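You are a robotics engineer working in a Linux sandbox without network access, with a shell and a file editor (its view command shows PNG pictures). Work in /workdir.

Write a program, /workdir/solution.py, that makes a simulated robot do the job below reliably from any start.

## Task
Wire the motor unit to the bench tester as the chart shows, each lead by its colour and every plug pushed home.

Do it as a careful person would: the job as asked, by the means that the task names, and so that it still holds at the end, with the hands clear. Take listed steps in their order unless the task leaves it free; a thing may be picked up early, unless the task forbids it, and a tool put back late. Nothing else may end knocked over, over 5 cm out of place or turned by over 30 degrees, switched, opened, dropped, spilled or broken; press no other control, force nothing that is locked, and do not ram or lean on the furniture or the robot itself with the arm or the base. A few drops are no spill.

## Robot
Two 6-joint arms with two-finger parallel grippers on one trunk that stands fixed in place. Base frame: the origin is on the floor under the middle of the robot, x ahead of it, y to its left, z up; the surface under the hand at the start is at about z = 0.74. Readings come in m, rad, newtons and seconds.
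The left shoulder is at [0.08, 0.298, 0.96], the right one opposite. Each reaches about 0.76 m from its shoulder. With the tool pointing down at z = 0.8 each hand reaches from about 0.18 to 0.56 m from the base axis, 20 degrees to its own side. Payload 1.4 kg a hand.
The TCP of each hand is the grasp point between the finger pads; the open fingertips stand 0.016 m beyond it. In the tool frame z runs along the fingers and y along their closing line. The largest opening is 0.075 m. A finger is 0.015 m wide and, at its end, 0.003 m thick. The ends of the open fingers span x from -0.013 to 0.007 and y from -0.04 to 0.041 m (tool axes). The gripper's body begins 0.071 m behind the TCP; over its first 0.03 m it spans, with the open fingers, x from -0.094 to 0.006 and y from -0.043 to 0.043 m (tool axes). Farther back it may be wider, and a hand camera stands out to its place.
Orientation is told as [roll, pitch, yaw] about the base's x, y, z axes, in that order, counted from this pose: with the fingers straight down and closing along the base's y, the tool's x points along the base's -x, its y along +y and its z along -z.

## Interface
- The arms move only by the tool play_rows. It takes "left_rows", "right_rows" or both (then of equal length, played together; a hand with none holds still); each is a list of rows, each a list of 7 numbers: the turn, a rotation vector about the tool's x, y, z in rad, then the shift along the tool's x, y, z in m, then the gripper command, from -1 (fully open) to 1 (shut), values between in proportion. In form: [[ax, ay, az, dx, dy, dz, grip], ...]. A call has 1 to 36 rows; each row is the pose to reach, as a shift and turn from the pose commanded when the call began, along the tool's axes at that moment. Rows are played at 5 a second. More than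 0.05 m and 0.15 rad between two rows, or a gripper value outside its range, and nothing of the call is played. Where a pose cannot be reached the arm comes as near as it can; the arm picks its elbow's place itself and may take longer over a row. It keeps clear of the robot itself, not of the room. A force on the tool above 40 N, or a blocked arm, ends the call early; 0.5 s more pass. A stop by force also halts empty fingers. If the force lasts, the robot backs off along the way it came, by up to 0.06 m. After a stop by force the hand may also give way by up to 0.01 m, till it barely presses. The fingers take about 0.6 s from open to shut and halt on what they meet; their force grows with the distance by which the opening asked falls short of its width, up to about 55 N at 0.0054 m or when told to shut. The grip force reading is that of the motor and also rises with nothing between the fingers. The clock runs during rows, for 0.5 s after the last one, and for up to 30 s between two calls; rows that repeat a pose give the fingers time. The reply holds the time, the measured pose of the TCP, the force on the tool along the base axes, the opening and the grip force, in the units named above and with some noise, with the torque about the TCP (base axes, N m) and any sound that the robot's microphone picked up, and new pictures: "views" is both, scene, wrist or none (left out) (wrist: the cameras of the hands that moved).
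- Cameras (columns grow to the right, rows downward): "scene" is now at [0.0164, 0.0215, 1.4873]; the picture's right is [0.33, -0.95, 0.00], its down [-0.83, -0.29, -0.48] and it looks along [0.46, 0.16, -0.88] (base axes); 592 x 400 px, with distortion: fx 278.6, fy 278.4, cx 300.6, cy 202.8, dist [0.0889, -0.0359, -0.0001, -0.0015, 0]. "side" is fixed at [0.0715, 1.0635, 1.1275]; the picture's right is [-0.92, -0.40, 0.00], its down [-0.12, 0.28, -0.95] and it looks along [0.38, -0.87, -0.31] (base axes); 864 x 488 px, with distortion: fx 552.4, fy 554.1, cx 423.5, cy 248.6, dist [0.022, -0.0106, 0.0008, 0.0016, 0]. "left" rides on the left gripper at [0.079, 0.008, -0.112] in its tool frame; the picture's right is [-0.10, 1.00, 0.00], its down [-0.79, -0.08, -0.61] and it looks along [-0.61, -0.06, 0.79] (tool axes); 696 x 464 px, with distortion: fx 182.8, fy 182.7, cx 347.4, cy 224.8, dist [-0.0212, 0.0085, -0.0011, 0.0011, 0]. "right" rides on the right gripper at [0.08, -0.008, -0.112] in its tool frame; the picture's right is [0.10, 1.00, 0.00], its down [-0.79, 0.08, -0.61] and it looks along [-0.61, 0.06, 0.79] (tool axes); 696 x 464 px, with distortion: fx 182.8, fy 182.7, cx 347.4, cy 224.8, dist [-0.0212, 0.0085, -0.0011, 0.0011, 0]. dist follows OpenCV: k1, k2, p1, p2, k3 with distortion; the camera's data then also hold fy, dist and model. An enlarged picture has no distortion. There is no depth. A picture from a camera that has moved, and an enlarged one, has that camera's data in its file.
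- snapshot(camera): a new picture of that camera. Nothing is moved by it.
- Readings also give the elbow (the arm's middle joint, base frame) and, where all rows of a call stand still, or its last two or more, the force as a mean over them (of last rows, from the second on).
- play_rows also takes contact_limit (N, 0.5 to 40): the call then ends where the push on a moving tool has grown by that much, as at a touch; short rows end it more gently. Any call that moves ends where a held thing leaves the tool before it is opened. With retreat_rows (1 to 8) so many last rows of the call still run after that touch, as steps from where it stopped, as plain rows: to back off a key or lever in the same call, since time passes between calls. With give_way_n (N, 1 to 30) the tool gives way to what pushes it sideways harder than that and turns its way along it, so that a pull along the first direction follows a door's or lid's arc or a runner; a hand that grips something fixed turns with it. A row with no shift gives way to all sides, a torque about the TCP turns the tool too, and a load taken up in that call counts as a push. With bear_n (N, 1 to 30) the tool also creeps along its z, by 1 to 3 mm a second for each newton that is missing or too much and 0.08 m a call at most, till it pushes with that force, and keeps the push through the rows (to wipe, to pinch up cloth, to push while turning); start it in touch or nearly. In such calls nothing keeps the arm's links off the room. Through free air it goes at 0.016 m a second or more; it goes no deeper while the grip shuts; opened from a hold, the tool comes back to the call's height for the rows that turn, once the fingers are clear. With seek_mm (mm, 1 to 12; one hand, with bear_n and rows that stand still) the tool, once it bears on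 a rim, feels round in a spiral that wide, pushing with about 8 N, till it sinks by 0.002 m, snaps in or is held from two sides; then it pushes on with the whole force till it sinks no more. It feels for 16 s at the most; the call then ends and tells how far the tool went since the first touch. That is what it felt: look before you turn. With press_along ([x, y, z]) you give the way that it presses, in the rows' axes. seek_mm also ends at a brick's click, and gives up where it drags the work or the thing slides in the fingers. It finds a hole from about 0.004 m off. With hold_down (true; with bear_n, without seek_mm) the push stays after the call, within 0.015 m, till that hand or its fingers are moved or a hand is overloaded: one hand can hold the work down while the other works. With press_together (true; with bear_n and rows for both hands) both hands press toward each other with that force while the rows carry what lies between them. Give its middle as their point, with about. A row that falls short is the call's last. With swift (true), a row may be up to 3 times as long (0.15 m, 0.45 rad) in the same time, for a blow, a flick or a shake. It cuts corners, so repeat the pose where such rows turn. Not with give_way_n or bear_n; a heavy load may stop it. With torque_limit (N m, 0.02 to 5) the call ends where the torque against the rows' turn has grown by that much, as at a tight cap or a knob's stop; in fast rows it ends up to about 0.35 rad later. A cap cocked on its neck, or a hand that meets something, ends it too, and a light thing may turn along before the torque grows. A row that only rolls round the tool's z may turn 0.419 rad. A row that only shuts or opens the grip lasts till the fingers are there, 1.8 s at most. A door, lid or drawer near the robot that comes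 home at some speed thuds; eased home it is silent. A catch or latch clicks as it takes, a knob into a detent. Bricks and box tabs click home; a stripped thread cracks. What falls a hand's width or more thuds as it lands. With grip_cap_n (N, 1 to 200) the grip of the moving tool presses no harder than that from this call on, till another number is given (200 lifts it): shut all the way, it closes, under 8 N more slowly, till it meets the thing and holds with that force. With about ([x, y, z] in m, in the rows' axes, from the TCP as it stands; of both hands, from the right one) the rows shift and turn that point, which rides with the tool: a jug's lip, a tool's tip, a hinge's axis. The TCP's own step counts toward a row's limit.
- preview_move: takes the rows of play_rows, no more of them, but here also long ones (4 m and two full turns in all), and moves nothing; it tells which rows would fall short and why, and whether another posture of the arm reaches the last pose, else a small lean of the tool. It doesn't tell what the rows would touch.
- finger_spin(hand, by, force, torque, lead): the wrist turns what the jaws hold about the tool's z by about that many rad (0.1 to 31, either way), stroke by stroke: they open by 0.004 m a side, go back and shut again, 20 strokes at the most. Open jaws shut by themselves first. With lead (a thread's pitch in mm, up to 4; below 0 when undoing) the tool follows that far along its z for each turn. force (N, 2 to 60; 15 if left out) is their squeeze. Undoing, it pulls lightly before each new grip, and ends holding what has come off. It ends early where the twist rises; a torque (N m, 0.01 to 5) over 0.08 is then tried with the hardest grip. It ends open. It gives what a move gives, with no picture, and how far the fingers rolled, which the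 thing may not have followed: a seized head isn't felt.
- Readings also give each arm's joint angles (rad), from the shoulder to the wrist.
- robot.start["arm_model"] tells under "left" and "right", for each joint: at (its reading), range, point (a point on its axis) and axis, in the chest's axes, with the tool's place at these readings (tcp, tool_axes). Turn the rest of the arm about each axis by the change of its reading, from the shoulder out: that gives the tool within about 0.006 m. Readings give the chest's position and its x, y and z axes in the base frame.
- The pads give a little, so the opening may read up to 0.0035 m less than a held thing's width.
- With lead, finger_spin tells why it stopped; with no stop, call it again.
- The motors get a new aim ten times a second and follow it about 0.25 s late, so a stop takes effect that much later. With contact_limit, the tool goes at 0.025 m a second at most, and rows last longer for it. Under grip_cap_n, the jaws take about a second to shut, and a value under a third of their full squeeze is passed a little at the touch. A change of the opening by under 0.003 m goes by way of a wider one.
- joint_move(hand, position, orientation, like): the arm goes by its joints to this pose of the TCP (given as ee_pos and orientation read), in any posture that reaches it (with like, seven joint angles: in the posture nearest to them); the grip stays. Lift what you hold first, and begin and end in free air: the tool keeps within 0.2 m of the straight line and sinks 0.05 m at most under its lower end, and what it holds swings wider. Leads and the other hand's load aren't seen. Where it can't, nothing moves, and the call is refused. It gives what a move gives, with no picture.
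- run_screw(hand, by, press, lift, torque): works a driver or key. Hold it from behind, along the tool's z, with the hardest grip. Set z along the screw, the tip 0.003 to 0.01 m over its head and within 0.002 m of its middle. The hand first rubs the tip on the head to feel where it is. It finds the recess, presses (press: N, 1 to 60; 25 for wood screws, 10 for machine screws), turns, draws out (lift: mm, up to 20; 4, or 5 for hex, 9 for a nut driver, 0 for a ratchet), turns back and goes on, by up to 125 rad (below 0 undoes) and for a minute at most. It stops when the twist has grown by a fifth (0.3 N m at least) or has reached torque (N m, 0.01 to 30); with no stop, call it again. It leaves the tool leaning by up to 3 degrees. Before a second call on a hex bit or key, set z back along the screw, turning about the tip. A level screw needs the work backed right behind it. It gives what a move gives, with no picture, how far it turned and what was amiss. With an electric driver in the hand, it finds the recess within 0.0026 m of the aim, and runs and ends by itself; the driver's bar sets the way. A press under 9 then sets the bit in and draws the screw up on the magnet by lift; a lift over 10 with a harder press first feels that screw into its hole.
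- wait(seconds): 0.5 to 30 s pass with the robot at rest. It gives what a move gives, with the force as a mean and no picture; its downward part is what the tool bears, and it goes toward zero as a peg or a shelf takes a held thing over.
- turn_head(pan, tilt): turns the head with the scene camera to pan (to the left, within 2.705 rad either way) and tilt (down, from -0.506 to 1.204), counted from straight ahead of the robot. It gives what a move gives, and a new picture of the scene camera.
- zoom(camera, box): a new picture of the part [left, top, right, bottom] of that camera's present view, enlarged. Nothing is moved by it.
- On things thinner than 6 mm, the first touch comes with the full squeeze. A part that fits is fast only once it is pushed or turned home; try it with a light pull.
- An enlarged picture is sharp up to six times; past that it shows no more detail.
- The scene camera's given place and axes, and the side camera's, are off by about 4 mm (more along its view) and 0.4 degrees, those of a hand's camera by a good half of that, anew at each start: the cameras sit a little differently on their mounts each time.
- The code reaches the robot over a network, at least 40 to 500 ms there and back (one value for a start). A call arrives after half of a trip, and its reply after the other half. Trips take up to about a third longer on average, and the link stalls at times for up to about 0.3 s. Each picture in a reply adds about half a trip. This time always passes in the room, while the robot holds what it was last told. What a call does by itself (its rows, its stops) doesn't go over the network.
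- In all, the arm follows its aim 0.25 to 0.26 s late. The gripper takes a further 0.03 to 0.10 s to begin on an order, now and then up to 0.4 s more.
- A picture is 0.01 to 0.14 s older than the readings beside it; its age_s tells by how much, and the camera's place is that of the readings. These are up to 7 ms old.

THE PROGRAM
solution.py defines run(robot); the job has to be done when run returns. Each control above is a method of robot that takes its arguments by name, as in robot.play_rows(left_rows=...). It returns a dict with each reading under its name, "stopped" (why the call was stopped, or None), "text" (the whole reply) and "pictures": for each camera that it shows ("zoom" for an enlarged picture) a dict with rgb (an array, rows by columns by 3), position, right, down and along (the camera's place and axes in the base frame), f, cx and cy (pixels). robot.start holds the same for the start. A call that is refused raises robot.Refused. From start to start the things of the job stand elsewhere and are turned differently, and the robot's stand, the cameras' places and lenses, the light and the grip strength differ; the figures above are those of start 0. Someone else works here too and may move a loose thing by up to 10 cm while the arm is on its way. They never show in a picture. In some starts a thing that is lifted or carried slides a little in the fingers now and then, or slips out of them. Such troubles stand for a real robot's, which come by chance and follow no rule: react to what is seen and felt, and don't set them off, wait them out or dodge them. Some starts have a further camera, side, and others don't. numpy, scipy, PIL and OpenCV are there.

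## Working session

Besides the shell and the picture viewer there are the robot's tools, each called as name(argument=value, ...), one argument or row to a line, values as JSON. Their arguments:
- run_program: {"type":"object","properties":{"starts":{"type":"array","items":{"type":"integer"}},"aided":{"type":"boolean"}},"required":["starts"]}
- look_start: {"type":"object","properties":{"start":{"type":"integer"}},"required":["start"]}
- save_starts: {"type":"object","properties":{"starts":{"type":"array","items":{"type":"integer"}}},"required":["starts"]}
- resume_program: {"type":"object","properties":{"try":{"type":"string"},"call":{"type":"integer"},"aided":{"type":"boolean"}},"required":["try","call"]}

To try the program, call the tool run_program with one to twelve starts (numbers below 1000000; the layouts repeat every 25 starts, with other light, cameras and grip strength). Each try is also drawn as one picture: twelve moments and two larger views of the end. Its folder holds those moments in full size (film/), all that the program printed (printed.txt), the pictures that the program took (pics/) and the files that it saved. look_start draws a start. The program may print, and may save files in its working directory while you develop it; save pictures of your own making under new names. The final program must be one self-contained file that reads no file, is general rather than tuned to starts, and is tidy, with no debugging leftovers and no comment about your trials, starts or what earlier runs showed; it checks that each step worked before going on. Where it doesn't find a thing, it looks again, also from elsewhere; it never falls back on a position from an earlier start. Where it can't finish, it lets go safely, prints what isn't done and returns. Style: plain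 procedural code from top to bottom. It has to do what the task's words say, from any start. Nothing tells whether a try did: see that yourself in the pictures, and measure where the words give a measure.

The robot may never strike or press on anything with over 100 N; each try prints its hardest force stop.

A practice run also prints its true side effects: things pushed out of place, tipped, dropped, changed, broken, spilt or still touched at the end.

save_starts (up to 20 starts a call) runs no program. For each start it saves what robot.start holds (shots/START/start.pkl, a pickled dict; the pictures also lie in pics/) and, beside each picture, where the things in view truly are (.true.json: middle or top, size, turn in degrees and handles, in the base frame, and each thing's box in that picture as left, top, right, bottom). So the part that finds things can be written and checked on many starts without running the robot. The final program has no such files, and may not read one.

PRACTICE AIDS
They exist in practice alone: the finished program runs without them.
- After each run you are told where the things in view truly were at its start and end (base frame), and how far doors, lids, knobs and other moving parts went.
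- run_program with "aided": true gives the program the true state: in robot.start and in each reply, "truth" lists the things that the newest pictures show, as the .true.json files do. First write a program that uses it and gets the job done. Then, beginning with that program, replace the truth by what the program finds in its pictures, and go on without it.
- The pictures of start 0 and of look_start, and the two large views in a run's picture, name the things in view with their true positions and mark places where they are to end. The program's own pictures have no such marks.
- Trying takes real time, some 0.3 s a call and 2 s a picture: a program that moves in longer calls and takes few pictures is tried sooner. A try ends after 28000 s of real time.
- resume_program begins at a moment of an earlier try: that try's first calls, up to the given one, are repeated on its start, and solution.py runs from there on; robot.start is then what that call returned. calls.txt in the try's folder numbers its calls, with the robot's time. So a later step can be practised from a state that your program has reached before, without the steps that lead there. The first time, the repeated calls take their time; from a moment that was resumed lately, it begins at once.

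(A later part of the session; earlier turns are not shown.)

View /workdir/runs/016_start102/film.png

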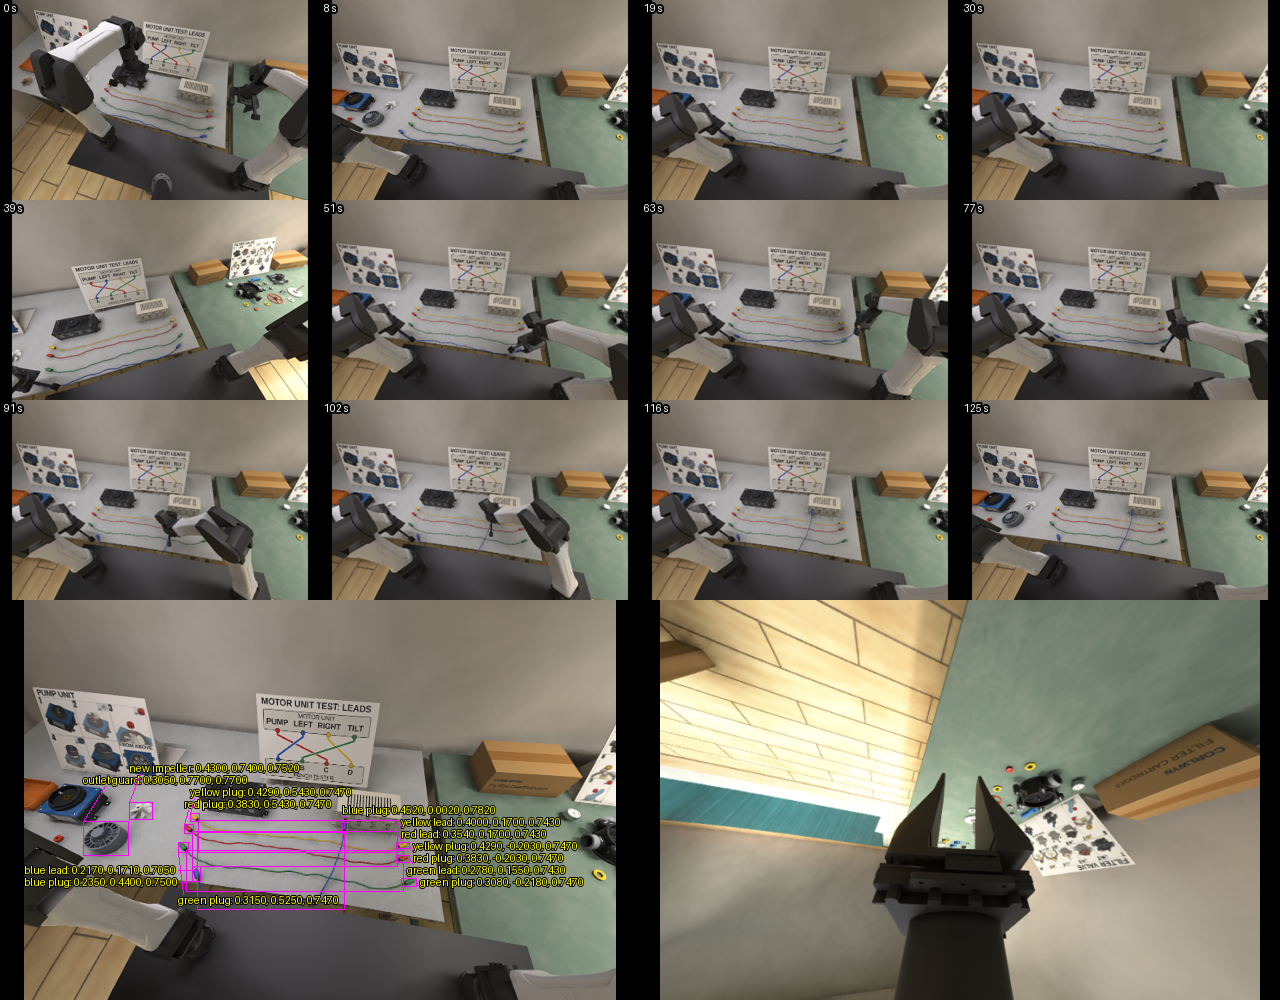

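```bash
cd /workdir && wc -l src/*.py && cat src/a_head.py src/d_move.py
```

```text
  183 src/a_head.py
  128 src/b_plug.py
  143 src/c_face.py
  156 src/d_move.py
  107 src/e_survey.py
  380 src/f_task.py
   17 src/z_dbg.py
 1114 total
"""Wire the motor unit to the bench tester as the chart shows.

The head camera reads the chart and finds the sockets and the plugs. Each plug is picked up by
its barrel, lined up with its socket in the hand camera and pushed in until it snaps home.
Lengths are in m, angles in rad, and places in the base frame unless told otherwise.
"""
from itertools import product

import cv2
import numpy as np
from scipy.optimize import least_squares
from scipy.spatial.transform import Rotation

UP = np.array([0.0, 0.0, 1.0])
SIDE = {'left': 1, 'right': -1}
HUES = {'red': 0, 'yellow': 44, 'green': 138, 'blue': 222}
HUE_LIMITS = {'red': (16, 0.45), 'yellow': (14, 0.54), 'green': (35, 0.34), 'blue': (25, 0.42)}

# A plug: outlines as (place along the axis from the barrel's middle, radius); the pin leads.
BARREL = [(0.014, 0.0069), (0.0134, 0.0075), (-0.0125, 0.0075), (-0.014, 0.0063)]
SLEEVE = [(-0.014, 0.0041), (-0.023, 0.0029)]
PLUG_RADIUS = 0.0075
PIN_TIP = 0.023
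PIN_LENGTH = 0.009
LEAD_SPAN = 0.68

# The bench and the two boxes. A face's frame has x into the box, y to the left and z up.
TABLE_Z = 0.74
SOCKET_Z = 0.782
SOCKET_PITCH = 0.048
SOCKET_Y = SOCKET_PITCH * np.array([1.5, 0.5, -0.5, -1.5])
RING_PROUD = 0.0004
BOX_HALF_WIDTH = 0.105
BOX_DEPTH = 0.11
BOX_HEIGHT = {'motor unit': 0.088, 'tester': 0.112}

# The picture kept of a face: its extent (y, y, z, z), pixel size and the half size of a patch.
FACE_SPAN = (-0.100, 0.100, -0.034, 0.040)
FACE_PIXEL = 0.0004
PATCH = 14

# The hand. It leans forward by TILT, so that a plug taken from the table lies level in it.
TILT = np.radians(43)
OPEN, EASED, SHUT = 0.18, 0.3, 1.0
FINGER_REACH = 0.016
FINGERTIP = np.array([(0.0055, 0, 0.0145), (-0.0125, 0, 0.0145), (0.0055, 0.0077, -0.0125), (0.0055, 0.0028, 0.0148)])
HAND_EDGES = [[(0.006, 0.019, 0.016), (-0.006, 0.019, 0.016), (-0.058, 0.032, -0.0385), (-0.094, 0.043, -0.049),
               (-0.094, 0.043, -0.1), (0.006, 0.043, -0.1), (0.006, 0.043, -0.055), (0.006, 0.019, 0.016)],
              [(-0.094, 0.043, -0.055), (-0.06, 0.043, -0.055), (0.006, 0.043, -0.055)],
              [(0.006, 0.015, -0.13), (0.065, 0.02, -0.095), (0.1, 0.02, -0.12)]]
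HAND_POINTS = np.concatenate([np.linspace(a, b, 8) * [1, side, 1] for edge in HAND_EDGES
                              for a, b in zip(edge, edge[1:]) for side in (-1, 1)])
# A grasp: the hand's twist against the plug, its tilt, and the place along the plug.
PLUGGING_GRASPS = [(twist, TILT, 0.001) for twist in np.radians([0, 8, -8, 16, -16, 24, -24, 32, -32])]
MAKESHIFT_GRASPS = [(twist + flip, tilt, along) for along in (0.0, -0.034) for twist in (0.0, 0.4, -0.4)
                    for tilt in (0.3, 0.0, TILT) for flip in (0.0, np.pi)]
JOINTS = [0, 1, 3, 4, 5, 6]
JOINT_STIFFNESS = np.array([250.0, 280.0, 250.0, 11.0, 11.0, 8.0])
HEAD_POSES = [(0.15, 0.95), (0.5, 0.9), (-0.25, 0.9), (0.15, 0.65)]


# ---------------------------------------------------------------- geometry

def unit(v):
    return v / np.linalg.norm(v, axis=-1, keepdims=True)


def turn(rotvec):
    return Rotation.from_rotvec(rotvec).as_matrix()


def turn_between(start, end):
    """The rotation vector, in base axes, that takes one set of axes to another."""
    return Rotation.from_matrix(end @ start.T).as_rotvec()


def direction(yaw, pitch=0.0):
    return np.array([np.cos(yaw) * np.cos(pitch), np.sin(yaw) * np.cos(pitch), np.sin(pitch)])


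def heading(axis):
    return np.arctan2(axis[1], axis[0])


def frame_along(axis):
    left = unit(np.cross(UP, axis))
    return np.column_stack([axis, left, np.cross(axis, left)])


def tool_axes(roll, pitch, yaw):
    return Rotation.from_euler('xyz', [roll, pitch, yaw]).as_matrix() @ np.diag([-1.0, 1.0, -1.0])


def face_points(face, yz):
    origin, axes = face
    return origin + np.asarray(yz) @ axes[:, 1:].T


def socket_place(face, socket):
    return face_points(face, [SOCKET_Y[socket], 0.0])


# ---------------------------------------------------------------- pictures

def project(pic, points):
    points = np.asarray(points) - pic['position']
    depth = np.maximum(points @ pic['along'], 1e-3)
    x, y = points @ pic['right'] / depth, points @ pic['down'] / depth
    return np.stack([pic['f'] * x + pic['cx'], pic.get('fy', pic['f']) * y + pic['cy']], -1)


def rays(pic, pixels):
    pixels = np.asarray(pixels, float)
    x = (pixels[..., :1] - pic['cx']) / pic['f']
    y = (pixels[..., 1:] - pic['cy']) / pic.get('fy', pic['f'])
    return unit(x * pic['right'] + y * pic['down'] + pic['along'])


def at_height(pic, pixels, z):
    ray = rays(pic, pixels)
    return pic['position'] + ray * (z - pic['position'][2]) / np.minimum(ray[..., 2:], -0.02)


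def pixels_per_metre(pic, points):
    return pic['f'] / np.maximum((points - pic['position']) @ pic['along'], 0.02)


def sample(image, pixels):
    """The image's values at a table of pixel places."""
    return cv2.remap(image, np.ascontiguousarray(pixels, np.float32), None, cv2.INTER_LINEAR,
                     borderMode=cv2.BORDER_REPLICATE)


def blur(image, sigma):
    return cv2.GaussianBlur(image.astype(np.float32), (0, 0), sigma)


def grey(pic):
    return pic['rgb'].astype(np.float32).mean(2)


def colour_mask(pic, colour, strictness=1.0):
    """Pixels of that colour, once the camera's cast is taken off by the picture's pale parts."""
    rgb = blur(pic['rgb'], 0.8) + 1
    some = rgb[::4, ::4].reshape(-1, 3)
    pale = np.vstack([some[(some.min(1) > 0.75 * some.max(1)) & (some.min(1) > 50)], np.ones(3)])
    white = np.median(pale / pale.mean(1, keepdims=True), 0).astype(np.float32)
    hue, saturation, value = cv2.split(cv2.cvtColor(rgb / white, cv2.COLOR_RGB2HSV))
    spread, least = HUE_LIMITS[colour]
    near = np.abs((hue - HUES[colour] + 180) % 360 - 180) < spread
    return (near & (saturation > strictness * least) & (value * saturation > 14)).astype(np.uint8)


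def tint(pic, colour):
    """How far each pixel leans from grey toward the colour; a white sheen leaves it unchanged."""
    red, green, blue = cv2.split(blur(pic['rgb'], 0.7))
    lean = (red - (green + blue) / 2 + 0.866j * (green - blue)) * np.exp(-1j * np.radians(HUES[colour]))
    return np.maximum(lean.real - 0.7 * np.abs(lean.imag), 0).astype(np.float32)


def peak(scores):
    """The place (column, row) of the highest score, between the pixels, and that score."""
    row, col = np.unravel_index(scores.argmax(), scores.shape)
    if not (0 < row < scores.shape[0] - 1 and 0 < col < scores.shape[1] - 1):
        return np.array([col, row], float), 0.0
    shift = [vertex(*scores[row, col - 1:col + 2]), vertex(*scores[row - 1:row + 2, col])]
    return np.array([col, row]) + shift, float(scores[row, col])


def vertex(before, middle, after):
    return np.clip((before - after) / (2 * np.minimum(before - 2 * middle + after, -1e-9)), -1, 1)


def rows_of_four(points, tolerance):
    """Index lists of four points in a line with even steps, to within that part of a step."""
    rows = []
    for first in range(len(points)):
        for last in range(len(points)):
            step = (points[last] - points[first]) / 3
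            misses = np.linalg.norm(points[:, None] - points[first] - np.arange(4)[:, None] * step, axis=2)
            if misses.min(0).max() < tolerance * np.linalg.norm(step):
                rows.append(misses.argmin(0))
    return rows


# ---------------------------------------------------------------- moving and looking

def begin(robot):
    """All that is known about the robot and the job; every step is handed this."""
    start = robot.start
    bot = {'robot': robot, 'now': start, 'heard': '', 'head': None, 'views': dict(start['pictures']),
           'arms': start['arm_model'], 'aim': {}, 'grip': {}, 'mount': {}, 'mount_error': {'scene': np.zeros(3)},
           'parked': {}, 'boxes': {}, 'jobs': []}
    for hand in SIDE:
        place, axes = bot['aim'][hand] = pose(bot, hand)
        view = bot['views'][hand]
        bot['mount'][hand] = np.array([view['position'] - place, view['right'], view['down'], view['along']]) @ axes
        bot['mount_error'][hand], bot['grip'][hand], bot['parked'][hand] = np.zeros(3), OPEN, False
    return bot


def order(bot, control, **arguments):
    reply = getattr(bot['robot'], control)(**arguments)
    if 'left_ee_pos' in reply:
        bot['now'] = reply
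    bot['heard'] += ''.join(line for line in reply['text'].split('\n') if line.startswith('heard'))
    return reply


def pose(bot, hand):
    return np.array(bot['now'][hand + '_ee_pos']), tool_axes(*bot['now'][hand + '_orientation'])


def row_to(bot, hand, place, axes):
    start, start_axes = bot['aim'][hand]
    row = [*turn_between(start_axes, axes) @ start_axes, *(place - start) @ start_axes, bot['grip'][hand]]
    return [float(value) for value in row]


def travel(bot, hand, poses, step=0.02, **limits):
    """Move the hand straight from pose to pose, by `step` a row. False if it was stopped."""
    path = [bot['aim'][hand]]
    for place, axes in poses:
        start, start_axes = path[-1]
        swing = turn_between(start_axes, axes)
        count = int(max(np.linalg.norm(place - start) / step, np.linalg.norm(swing) / min(0.14, 25 * step))) + 1
        path += [(start + part * (place - start), turn(part * swing) @ start_axes)
                 for part in np.arange(1, count + 1) / count]
    path = path[1:] + path[-1:]
    bot['parked'][hand] = False
    for first in range(0, len(path), 36):
        piece = path[first:first + 36]
        reply = order(bot, 'play_rows', **{hand + '_rows': [row_to(bot, hand, *each) for each in piece]}, **limits)
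        bot['aim'][hand] = pose(bot, hand) if reply['stopped'] else piece[-1]
        if reply['stopped']:
            return False
    return True


def shift(bot, hand, moves, step=0.02):
    """Like travel, to places given as shifts from where the hand is aimed now."""
    place, axes = bot['aim'][hand]
    return travel(bot, hand, [(place + move, axes) for move in moves], step)


def steer(bot, hand, place, axes):
    """The aim that should bring the hand to a pose, given how far the soft joints trail now."""
    (aim, aim_axes), (now, now_axes) = bot['aim'][hand], pose(bot, hand)
    return aim + place - now, axes @ now_axes.T @ aim_axes


def set_grip(bot, hand, grip):
    bot['grip'][hand] = grip
    reply = order(bot, 'play_rows', **{hand + '_rows': [row_to(bot, hand, *bot['aim'][hand])] * 3})
    if reply['stopped']:
        bot['aim'][hand] = pose(bot, hand)


def holds_barrel(bot, hand):
    return 0.0105 < bot['now'][hand + '_grip_width'] < 0.017


def in_reach(bot, hand, poses):
    reply = order(bot, 'preview_move', **{hand + '_rows': [row_to(bot, hand, *each) for each in poses]})
    return 'short' not in reply['text']


def park(bot, hand):
    """Take the empty hand up and out to its side, clear of the head's view."""
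    for _ in range(3):
        if bot['parked'][hand]:
            return
        place, axes = bot['aim'][hand]
        lifted = place + max(0.0, 0.93 - place[2]) * (UP - [0.2, 0, 0])
        aside = np.array([0.12, 0.62 * SIDE[hand], 1.05]), tool_axes(0, -0.3, 1.3 * SIDE[hand])
        bot['grip'][hand] = OPEN
        bot['parked'][hand] = travel(bot, hand, [(lifted, axes), aside], 0.04)


def arm_chain(arm, angles):
    """The tool's pose and each joint's axis and pivot, in the chest's axes."""
    axes, offset, spindles, pivots = np.eye(3), np.zeros(3), [], []
    for joint in JOINTS:
        spindle, pivot = unit(np.array(arm['axis'][joint])), np.array(arm['point'][joint])
        spindles.append(axes @ spindle)
        pivots.append(axes @ pivot + offset)
        swing = turn(spindle * (angles[joint] - arm['at'][joint]))
        axes, offset = axes @ swing, offset + axes @ (pivot - swing @ pivot)
    return axes @ arm['tcp'] + offset, axes @ np.array(arm['tool_axes']).T, np.array(spindles), np.array(pivots)


def leaning(bot, hand, aim, force, point):
    """The aim at which the soft joints press with that force at a point of the tool, and not aside."""
    angles = np.array(bot['now'][hand + '_joint angles'])
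    place, axes, spindles, pivots = arm_chain(bot['arms'][hand], angles)
    angles[JOINTS] += np.cross(spindles, place + axes @ point - pivots) @ force / JOINT_STIFFNESS
    bent, bent_axes, _, _ = arm_chain(bot['arms'][hand], angles)
    return aim[0] + bent - place, bent_axes @ axes.T @ aim[1]


def face_head(bot, head_pose):
    if bot['head'] != head_pose:
        bot['views']['scene'] = order(bot, 'turn_head', pan=head_pose[0], tilt=head_pose[1])['pictures']['scene']
        bot['head'] = head_pose


def look(bot, camera, point, span):
    """An enlarged picture that shows about `span` across at the point."""
    view, axes = dict(bot['views'][camera]), np.eye(3)
    if camera in SIDE:
        place, axes = pose(bot, camera)
        offset, view['right'], view['down'], view['along'] = bot['mount'][camera] @ axes.T
        view['position'] = place + offset
    size = np.array(view['rgb'].shape[1::-1])
    half = size / 2 * np.clip(span * pixels_per_metre(view, point) / size[0], 1 / 6, 0.9)
    middle = np.clip(project(view, point), half, size - half)
    box = [int(edge) for edge in np.concatenate([middle - half, middle + half])]
    pic = order(bot, 'zoom', camera=camera, box=box)['pictures']['zoom']
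    return dict(pic, position=pic['position'] - axes @ bot['mount_error'][camera])


def fingertips_off(bot, hand, pic):
    """How far from their true place the open fingertips seem to be in the picture; zero if not seen."""
    (place, axes), opening = pose(bot, hand), bot['now'][hand + '_grip_width']
    light, tips = np.log(blur(pic['rgb'].max(2), 0.7) + 8), []
    for side in (-1, 1):
        corners = project(pic, place + (FINGERTIP + [0, opening / 2, 0]) * [1, side, 1] @ axes.T)
        half = int(0.007 * pixels_per_metre(pic, place + axes @ FINGERTIP[0]))
        drawn = np.full((2 * half + 1, 2 * half + 1), 255, np.uint8)
        cv2.fillPoly(drawn, [np.int32(16 * (corners - corners[0] + half))], 0, cv2.LINE_AA, 4)
        wedge = blur(drawn, 0.7) - blur(drawn, 6)
        tips.append(peak(cv2.matchTemplate(light - blur(light, 6), wedge, cv2.TM_CCOEFF_NORMED))[0] + half)
    sights = rays(pic, tips)
    sights /= (sights @ (sights.mean(0) @ axes * [1, 0, 1] @ axes.T))[:, None]
    across = sights[1] - sights[0]
    if across @ axes[:, 1] <= 0.9995 * np.linalg.norm(across):
        return np.zeros(3)
    off = pic['position'] + sights.mean(0) * opening / np.linalg.norm(across) - place - axes @ FINGERTIP[0]
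    return off if np.linalg.norm(off) < 0.01 else np.zeros(3)
```

```bash
cd /workdir && cat src/f_task.py
```

```text
# ---------------------------------------------------------------- taking a plug

def block_distance(points, low, high):
    return np.linalg.norm(np.maximum(np.maximum(low - points, points - high), 0), axis=1).min()


def box_distance(box, points, face=None):
    origin, axes = face or box['face']
    return block_distance((points - origin) @ axes, np.array([0, -BOX_HALF_WIDTH, -0.1]),
                          np.array([BOX_DEPTH, BOX_HALF_WIDTH, TABLE_Z + box['height'] - SOCKET_Z]))


def clearance(bot, place, axes):
    """How far a hand at that pose stays from the boxes and from the plugs that are in."""
    points = place + HAND_POINTS @ axes.T
    gaps = [box_distance(box, points) for box in bot['boxes'].values()]
    for job in bot['jobs']:
        if job['state'] != 'out':
            face = job['box']['face']
            gaps.append(block_distance((points - socket_place(face, job['socket'])) @ face[1],
                                       np.array([-0.04, -0.008, -0.008]), np.array([0, 0.008, 0.008])))
    return min(gaps)


def grasp_pose(plug, grasp, above=0.0):
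    """The hand's pose with the fingertips beside the plug, just clear of the table it lies on."""
    (centre, axis), (twist, tilt, along) = plug, grasp
    yaw = heading(axis) + twist
    rise = FINGER_REACH * np.cos(tilt) + 0.006 * np.sin(tilt) - PLUG_RADIUS + 0.0007
    place = centre + along * axis - FINGER_REACH * np.sin(tilt) * direction(yaw) + (rise + above) * UP
    slope = np.clip(np.arcsin(axis[2]), -0.1, 0.07) * np.cos(twist)
    return place - 0.2 * above * direction(yaw), tool_axes(0, -tilt - slope, yaw)


def first_possible(bot, hand, plug, grasps):
    """The first of the grasps that is well clear of the boxes and in reach with some turn to spare."""
    gaps = [clearance(bot, *grasp_pose(plug, grasp)) for grasp in grasps]
    if DEBUG and min(gaps, default=1) < 0.015: print('  gaps', (np.array(gaps[:9]) * 1000).round())
    for gap, grasp in sorted(zip(gaps, grasps), key=lambda each: each[0] < 0.012):
        place, axes = grasp_pose(plug, grasp)
        spare = [(place, turn(side * 0.07 * UP) @ axes) for side in (1, -1)]
        if gap > 0.006 and in_reach(bot, hand, [grasp_pose(plug, grasp, 0.18), *spare]):
            return grasp
    return None


def take_hold(bot, hand, colour, plug, grasp):
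    """Bring the fingers round the plug by the hand camera and shut them.
    Gives the plug's centre and axis in the tool's frame, or None with the fingers open."""
    bot['grip'][hand] = OPEN
    if not travel(bot, hand, [grasp_pose(plug, grasp, 0.18), grasp_pose(plug, grasp, 0.075)], 0.04):
        return None
    pic = look(bot, hand, plug[0], 0.2)
    rise = (plug[0][2] - TABLE_Z - PLUG_RADIUS) * UP
    seen = [(centre + rise, axis) for centre, axis in lying_plugs(dict(pic, position=pic['position'] - rise), colour, 0.012)]
    seen = [each for each in seen if np.linalg.norm(each[0] - plug[0]) < 0.04 and each[1] @ plug[1] > 0.94]
    if DEBUG: print('  hover', [((c - plug[0]) * 1000).round(1) for c, _ in seen])
    if not seen:
        return None
    plug = seen[0]
    if not travel(bot, hand, [steer(bot, hand, *grasp_pose(plug, grasp, 0.022))], 0.012):
        return None
    pic = look(bot, hand, plug[0], 0.08)
    error, free_force = fingertips_off(bot, hand, pic), bot['now'][hand + '_force'][2]
    bot['mount_error'][hand] += error @ pose(bot, hand)[1]
    if DEBUG: print('  tips', (error * 1000).round(1), (bot['mount_error'][hand] * 1000).round(1))
    pic, plug = dict(pic, position=pic['position'] - error), (plug[0] - error, plug[1])
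    stopped = False
    for heights in ((0.018, 0.0), (0.0,), (0.0,), ()):
        centre, axis, fit = fit_plug(pic, colour, *plug, [0.005, 0.005, 0.005, 0.15, 0.06])
        plug, (place, axes) = (centre, axis), pose(bot, hand)
        off = np.abs((grasp_pose(plug, grasp)[0] - place) @ frame_along(axis))
        touching = stopped or bot['now'][hand + '_force'][2] > free_force + 4
        if DEBUG: print('  grasp', ((grasp_pose(plug, grasp)[0] - place) @ frame_along(axis) * 1000).round(1), np.degrees([heading(axis), np.arcsin(axis[2])]).round(1), 'fit', round(fit, 2), 'F', bot['now'][hand + '_force'])
        if fit < 0.35 or touching or not heights or np.all(off < [0.004, 0.004, 0.0015]):
            break
        way_down = [steer(bot, hand, *grasp_pose(plug, grasp, above)) for above in heights]
        stopped = not travel(bot, hand, way_down, 0.003, contact_limit=14)
        pic = look(bot, hand, plug[0], 0.08)
    if fit < 0.35 or np.any(off > [0.008, 0.007, 0.005]):
        return None
    set_grip(bot, hand, SHUT)
    # The pads bring the plug into the plane between them.
    return {'hand': hand, 'centre': (centre - place) @ axes * [1, 0, 1], 'axis': unit(axis @ axes * [1, 0, 1])}


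def let_go(bot, hand):
    set_grip(bot, hand, EASED)
    shift(bot, hand, [0.03 * UP - [0.006, 0, 0]], 0.01)


def put_down(bot, hand, place, axes):
    """Lay the held plug on the table, with the hand at that pose."""
    now, now_axes = bot['aim'][hand]
    high = max(now[2], place[2] + 0.06)
    travel(bot, hand, [(np.append(now[:2], high), now_axes), (np.append(place[:2], high), axes)])
    travel(bot, hand, [(place + 0.003 * UP, axes)], 0.01)
    let_go(bot, hand)


def free_spots(bot, job, pic):
    """Places for a plug in front of its box, best first: bare, and with little slack in the cable."""
    side, face, other = SIDE[job['hand']], job['box']['face'], other_end(bot, job)
    anchor = other['near'] if other['held'] else socket_place(other['box']['face'], other['socket'])
    tied = other['held'] or other['state'] != 'out'

    def cost(spot):
        span = np.linalg.norm(spot[0] - anchor)
        cramped = clearance(bot, *grasp_pose(spot, PLUGGING_GRASPS[0])) < 0.02
        return (3 * clutter(pic, spot) + cramped + bool(tied and span > LEAD_SPAN) - 0.5 * span
                + 0.5 * abs(face[0][0] - 0.1 - spot[0][0]))

    return sorted([(np.array([face[0][0] - x, face[0][1] + y * side, TABLE_Z + PLUG_RADIUS]), direction(yaw * side))
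                   for x in np.arange(0.06, 0.16, 0.015) for y in np.arange(-0.1, 0.2, 0.015)
                   for yaw in (0.7, 1.0)], key=cost)


def pick_up(bot, job, plug, pic):
    """Take the plug ready for its socket or, where that can't be done, in any way that lets it be
    moved. What has failed at this place is not tried again."""
    failed = [grasp for place, grasp in job['failed'] if np.linalg.norm(place - plug[0]) < 0.01]
    busy = [each['held']['hand'] for each in bot['jobs'] if each['held']]
    ways = [(job['hand'], [] if failed else PLUGGING_GRASPS)]
    ways += [(hand, MAKESHIFT_GRASPS) for hand in sorted(SIDE, key=lambda hand: hand != job['hand'])]
    for hand, grasps in ways:
        grasp = hand not in busy and first_possible(bot, hand, plug, [each for each in grasps if each not in failed])
        if not grasp:
            continue
        makeshift = grasps is MAKESHIFT_GRASPS
        if DEBUG: print('=== %.0f s' % bot['now']['time'], job['name'], job['colour'], 'try', job['tries'], 'None' * makeshift, hand, np.round(grasp, 2))
        held = take_hold(bot, hand, job['colour'], plug, grasp)
        if DEBUG: print('  width', bot['now'][hand + '_grip_width'], bot['now'][hand + '_grip_force'], bot['now'][hand + '_force'])
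        if held and (holds_barrel(bot, hand) or (makeshift and bot['now'][hand + '_grip_width'] > 0.001)):
            job['held'] = dict(held, spots=free_spots(bot, job, pic) if makeshift else [])
        else:
            job['failed'].append((plug[0], grasp))
            let_go(bot, hand)
            park(bot, hand)
        return


def lay_clear(bot, job):
    """Lay a plug that is held in a makeshift way on the best free spot that the hand can reach."""
    hand, centre = job['held']['hand'], job['held']['centre']
    place, axes = bot['aim'][hand]
    now = heading(axes @ job['held']['axis'])
    for spot, part in product(job['held']['spots'][::20], (1.0, 0.6, 0.0)):
        swing = np.clip((heading(spot[1]) - now + np.pi) % (2 * np.pi) - np.pi, -2, 2)
        turned = turn(part * swing * UP) @ axes
        goal = place + (spot[0] - job['near'] + (axes - turned) @ centre) * [1, 1, 0]
        if in_reach(bot, hand, [(place + 0.06 * UP, axes), (goal, turned)]):
            if DEBUG: print('  lay at', spot[0], np.degrees(heading(spot[1])).round(), part)
            put_down(bot, hand, goal, turned)
            job['near'] = spot[0]
            return
    let_go(bot, hand)


# ---------------------------------------------------------------- plugging it in

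def sight(bot, job, held):
    """Look at the held plug and its socket. Updates `held` and gives the pin's tip from the
    socket's mouth, in the face's axes; None if either isn't seen."""
    hand, box = job['hand'], job['box']
    if not holds_barrel(bot, hand):
        return None
    place, axes = pose(bot, hand)
    centre, axis = place + axes @ held['centre'], axes @ held['axis']
    for span in (0.125, 0.2):
        pic = look(bot, hand, centre + 0.004 * UP, span)
        face = see_face(pic, box, box['by_hand'].get(hand, box['face']))
        if face:
            break
    fits = [fit_plug(pic, job['colour'], centre, axis, [0.003, 0.003, 0.003, 0.03, 0.1], True)]
    if fits[0][2] < 0.7:
        fits += [fit_plug(pic, job['colour'], centre + back * axis + drop * UP, turn(slope * axes[:, 1]) @ axis,
                          [0.006, 0.003, 0.005, 0.03, 0.2], True)
                 for back, drop, slope in ((0, 0, 0.25), (0, 0, -0.25), (0, -0.004, 0), (0, 0.004, 0), (-0.008, 0, 0))]
    centre, axis, fit = max(fits, key=lambda each: each[2])
    if DEBUG: print('      held', ((centre - place) @ axes * 1000).round(1), np.degrees(np.arcsin(axis @ axes))[:2].round(1), 'fit', round(fit, 2), len(fits), 'F', bot['now'][hand + '_force'])
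    if face is None or fit < 0.45:
        return None
    box['by_hand'][hand] = face
    held.update(centre=(centre - place) @ axes, axis=axis @ axes)
    if DEBUG: print('    tip', ((centre + PIN_TIP * axis - socket_place(face, job['socket'])) @ face[1] * 1000).round(1), np.degrees(axis @ face[1])[1:].round(1))
    return (centre + PIN_TIP * axis - socket_place(face, job['socket'])) @ face[1]


def lined_up(job, held, axes, gap):
    """The hand's pose, turned least from `axes`, with the pin square to its socket and `gap` short of it."""
    face = job['box']['by_hand'].get(job['hand'], job['box']['face'])
    inward = face[1][:, 0]
    axes = turn(np.cross(axes @ held['axis'], inward)) @ axes
    return socket_place(face, job['socket']) - (gap + PIN_TIP) * inward - axes @ held['centre'], axes


def sits_well(bot, job, held):
    """Whether the plug lies so in the fingers that it can go home without the hand meeting anything."""
    place, axes = lined_up(job, held, pose(bot, job['hand'])[1], -PIN_LENGTH)
    room = box_distance(job['box'], place + HAND_POINTS @ axes.T, job['box']['by_hand'][job['hand']])
    if DEBUG and room < 0.004: print('    room', room)
    return room > 0.001 and abs(np.arcsin(held['axis'][0]) + TILT) < 0.22 and np.linalg.norm(held['centre']) < 0.022


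def line_up(bot, job, held):
    """Bring the pin's tip just short of the socket's mouth. Gives the tip as sight does, or None."""
    hand, last_gap = job['hand'], None
    for _ in range(8):
        tip = sight(bot, job, held)
        if tip is None or not sits_well(bot, job, held):
            return None
        aside = np.linalg.norm(tip[1:])
        if last_gap == 0.003 and tip[0] > -0.006 and aside < 0.0015:
            break
        last_gap = 0.003 if tip[0] > -0.02 and aside < 0.008 else 0.012
        place, axes = steer(bot, hand, *lined_up(job, held, pose(bot, hand)[1], last_gap))
        inward = job['box']['by_hand'][hand][1][:, 0]
        if aside < 0.003:
            place += 0.25 * job['box']['by_hand'][hand][1][:, 1:] @ tip[1:]
        # Coming from behind each time leaves the joints' friction as it will be in the push.
        if not travel(bot, hand, [(place - 0.007 * inward, axes), (place, axes)], 0.005 if aside < 0.008 else 0.01):
            return None
    else:
        return sight(bot, job, held)
    return tip


def push_home(bot, job, held, tip):
    """Push the pin in, harder by stages, till it snaps home; True if it did, else the hand backs off."""
    hand = job['hand']
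    inward, (start, axes) = job['box']['by_hand'][hand][1][:, 0], bot['aim'][hand]
    mouth, at_rest, bot['heard'] = start - tip[0] * inward, np.array(bot['now'][hand + '_force']), ''

    def pushing(depth, push=0 * UP):
        return leaning(bot, hand, (mouth + depth * inward, axes), push, held['centre'])

    moving = travel(bot, hand, [pushing(max(0.004, tip[0])), pushing(0.008, 5 * inward)], 0.002)
    push = 12 * inward
    for wanted in (None, 17, 20, 23):
        tip = sight(bot, job, held) if moving and 'snap' not in bot['heard'] else None
        if tip is None or tip[0] < 0.0035 or np.linalg.norm(tip[1:]) > 0.003:
            break
        if wanted:
            push = push + 0.8 * (wanted * inward + bot['now'][hand + '_force'] - at_rest)
            if DEBUG: print('    push', push.round(1))
        moving = travel(bot, hand, [pushing(0.011, push)], 0.005)
    if DEBUG: print('    home' if bot['heard'] else '    MISS', bot['heard'], bot['now'][hand + '_force'])
    travel(bot, hand, [pushing(0.0105)], 0.007)
    if 'snap' not in bot['heard']:
        travel(bot, hand, [pushing(-0.012)], 0.005)
    return 'snap' in bot['heard']


def plug_in(bot, job):
    """Take the held plug to its socket and leave it there, or else back on the table."""
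    hand, held, picked = job['hand'], job['held'], bot['aim'][job['hand']]
    inward = job['box']['face'][1][:, 0]
    place, axes = lined_up(job, held, tool_axes(0, -TILT, heading(inward)), 0.022 if job['box']['by_hand'] else 0.04)
    over = place + 0.03 * UP - 0.015 * inward
    lifted = np.append(picked[0][:2], over[2])
    lifted -= max(0.0, (lifted - over) @ inward) * inward * 0.5
    if DEBUG: print('=== %.0f s' % bot['now']['time'], job['name'], job['colour'], 'try', job['tries'], 'carry')
    if travel(bot, hand, [(picked[0] + 0.02 * UP, picked[1]), (lifted, picked[1]), (over, axes), (place, axes)]):
        for _ in range(4):
            tip = line_up(bot, job, held)
            if tip is None:
                break
            if push_home(bot, job, held, tip):
                job['state'] = 'home'
                break
    if job['state'] == 'out' and holds_barrel(bot, hand):
        shift(bot, hand, [-0.015 * inward])
        put_down(bot, hand, *picked)
    else:
        let_go(bot, hand)


def deliver(bot, job):
    if job['held']['spots']:
        lay_clear(bot, job)
    else:
        plug_in(bot, job)
    park(bot, job['held']['hand'])
    job['held'] = None


def push_again(bot, job):
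    """Take hold of a plug that stands proud of its socket and push it home."""
    hand = job['hand']
    held = take_hold(bot, hand, job['colour'], job['seen'], (0.0, TILT, 0.001))
    if held:
        tip = sight(bot, job, held)
        for _ in range(3):
            if tip is None or push_home(bot, job, held, tip):
                break
            tip = line_up(bot, job, held)
    let_go(bot, hand)
    park(bot, hand)


# ---------------------------------------------------------------- the job

def take_next(bot, jobs, most_tries):
    """Take hold of the first of the jobs' plugs that lies free, or else of the least covered one.
    Gives its job, or None once no job is left that may still be tried."""
    while jobs := [job for job in jobs if job['state'] == 'out' and job['tries'] < most_tries]:
        found = []
        for job in jobs:
            seen = find_plug(bot, job)
            if seen is None:
                job['tries'] += 4
                continue
            found.append((clutter(seen[1], seen[0]), job, *seen))
            if DEBUG: print('found', job['name'], job['colour'], seen[0][0], np.degrees(heading(seen[0][1])).round(), 'clutter', round(found[-1][0], 3))
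            if found[-1][0] < 0.02:
                break
        if found:
            _, job, plug, pic = min(found, key=lambda each: each[0])
            job['tries'] += 1
            pick_up(bot, job, plug, pic)
            if job['held']:
                return job
    return None


def slack_given(job):
    """How far toward the lead's other end a held plug goes next."""
    way = (job['near'] - socket_place(job['box']['face'], job['socket']))[1] * SIDE[job['hand']]
    return -1.0 if job['held']['spots'] else way


def wire_front_leads(bot):
    """The two leads nearest the bench's edge could slide off it, so one end is held while the
    other is moved. The end that gives the cable more slack goes first."""
    found = [job for job in bot['jobs'] if job['hand'] == 'left' and find_plug(bot, job)]
    for front in sorted(found, key=lambda job: job['near'][0])[:2]:
        while ends := [job for job in (front, other_end(bot, front)) if job['held'] or take_next(bot, [job], 4)]:
            deliver(bot, max(ends, key=slack_given))


def wire(bot):
    """Do the job. Gives what is left undone, as a list of sentences."""
    if not find_boxes(bot):
        return ['nothing is wired: the sockets of the motor unit and the tester were not both found']
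    chart = find_chart(bot)
    if chart is None:
        return ['nothing is wired: the chart could not be read']
    list_jobs(bot, *chart)
    wire_front_leads(bot)
    for most_tries in (4, 8, 12):
        for name in bot['boxes']:
            while job := take_next(bot, [job for job in bot['jobs'] if job['name'] == name], most_tries):
                deliver(bot, job)
        check_sockets(bot)
        proud = [job for job in bot['jobs'] if job['state'] == 'proud']
        for job in proud:
            push_again(bot, job)
        if proud:
            check_sockets(bot)
        if all(job['state'] == 'home' for job in bot['jobs']):
            break
    return [f"the {job['colour']} plug is not home in socket {job['socket'] + 1} from the left of the {job['name']}"
            for job in bot['jobs'] if job['state'] != 'home']


def run(robot):
    bot = begin(robot)
    try:
        for hand in SIDE:
            park(bot, hand)
        undone = wire(bot)
    except robot.Refused as refusal:
        undone = [f'the wiring is unfinished: the robot refused a call ({refusal})']
        for hand in SIDE:
            if not bot['parked'][hand]:
                let_go(bot, hand)
                park(bot, hand)
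    print('\n'.join('Not done: ' + line for line in undone) or 'All four leads are wired as the chart shows.')
```

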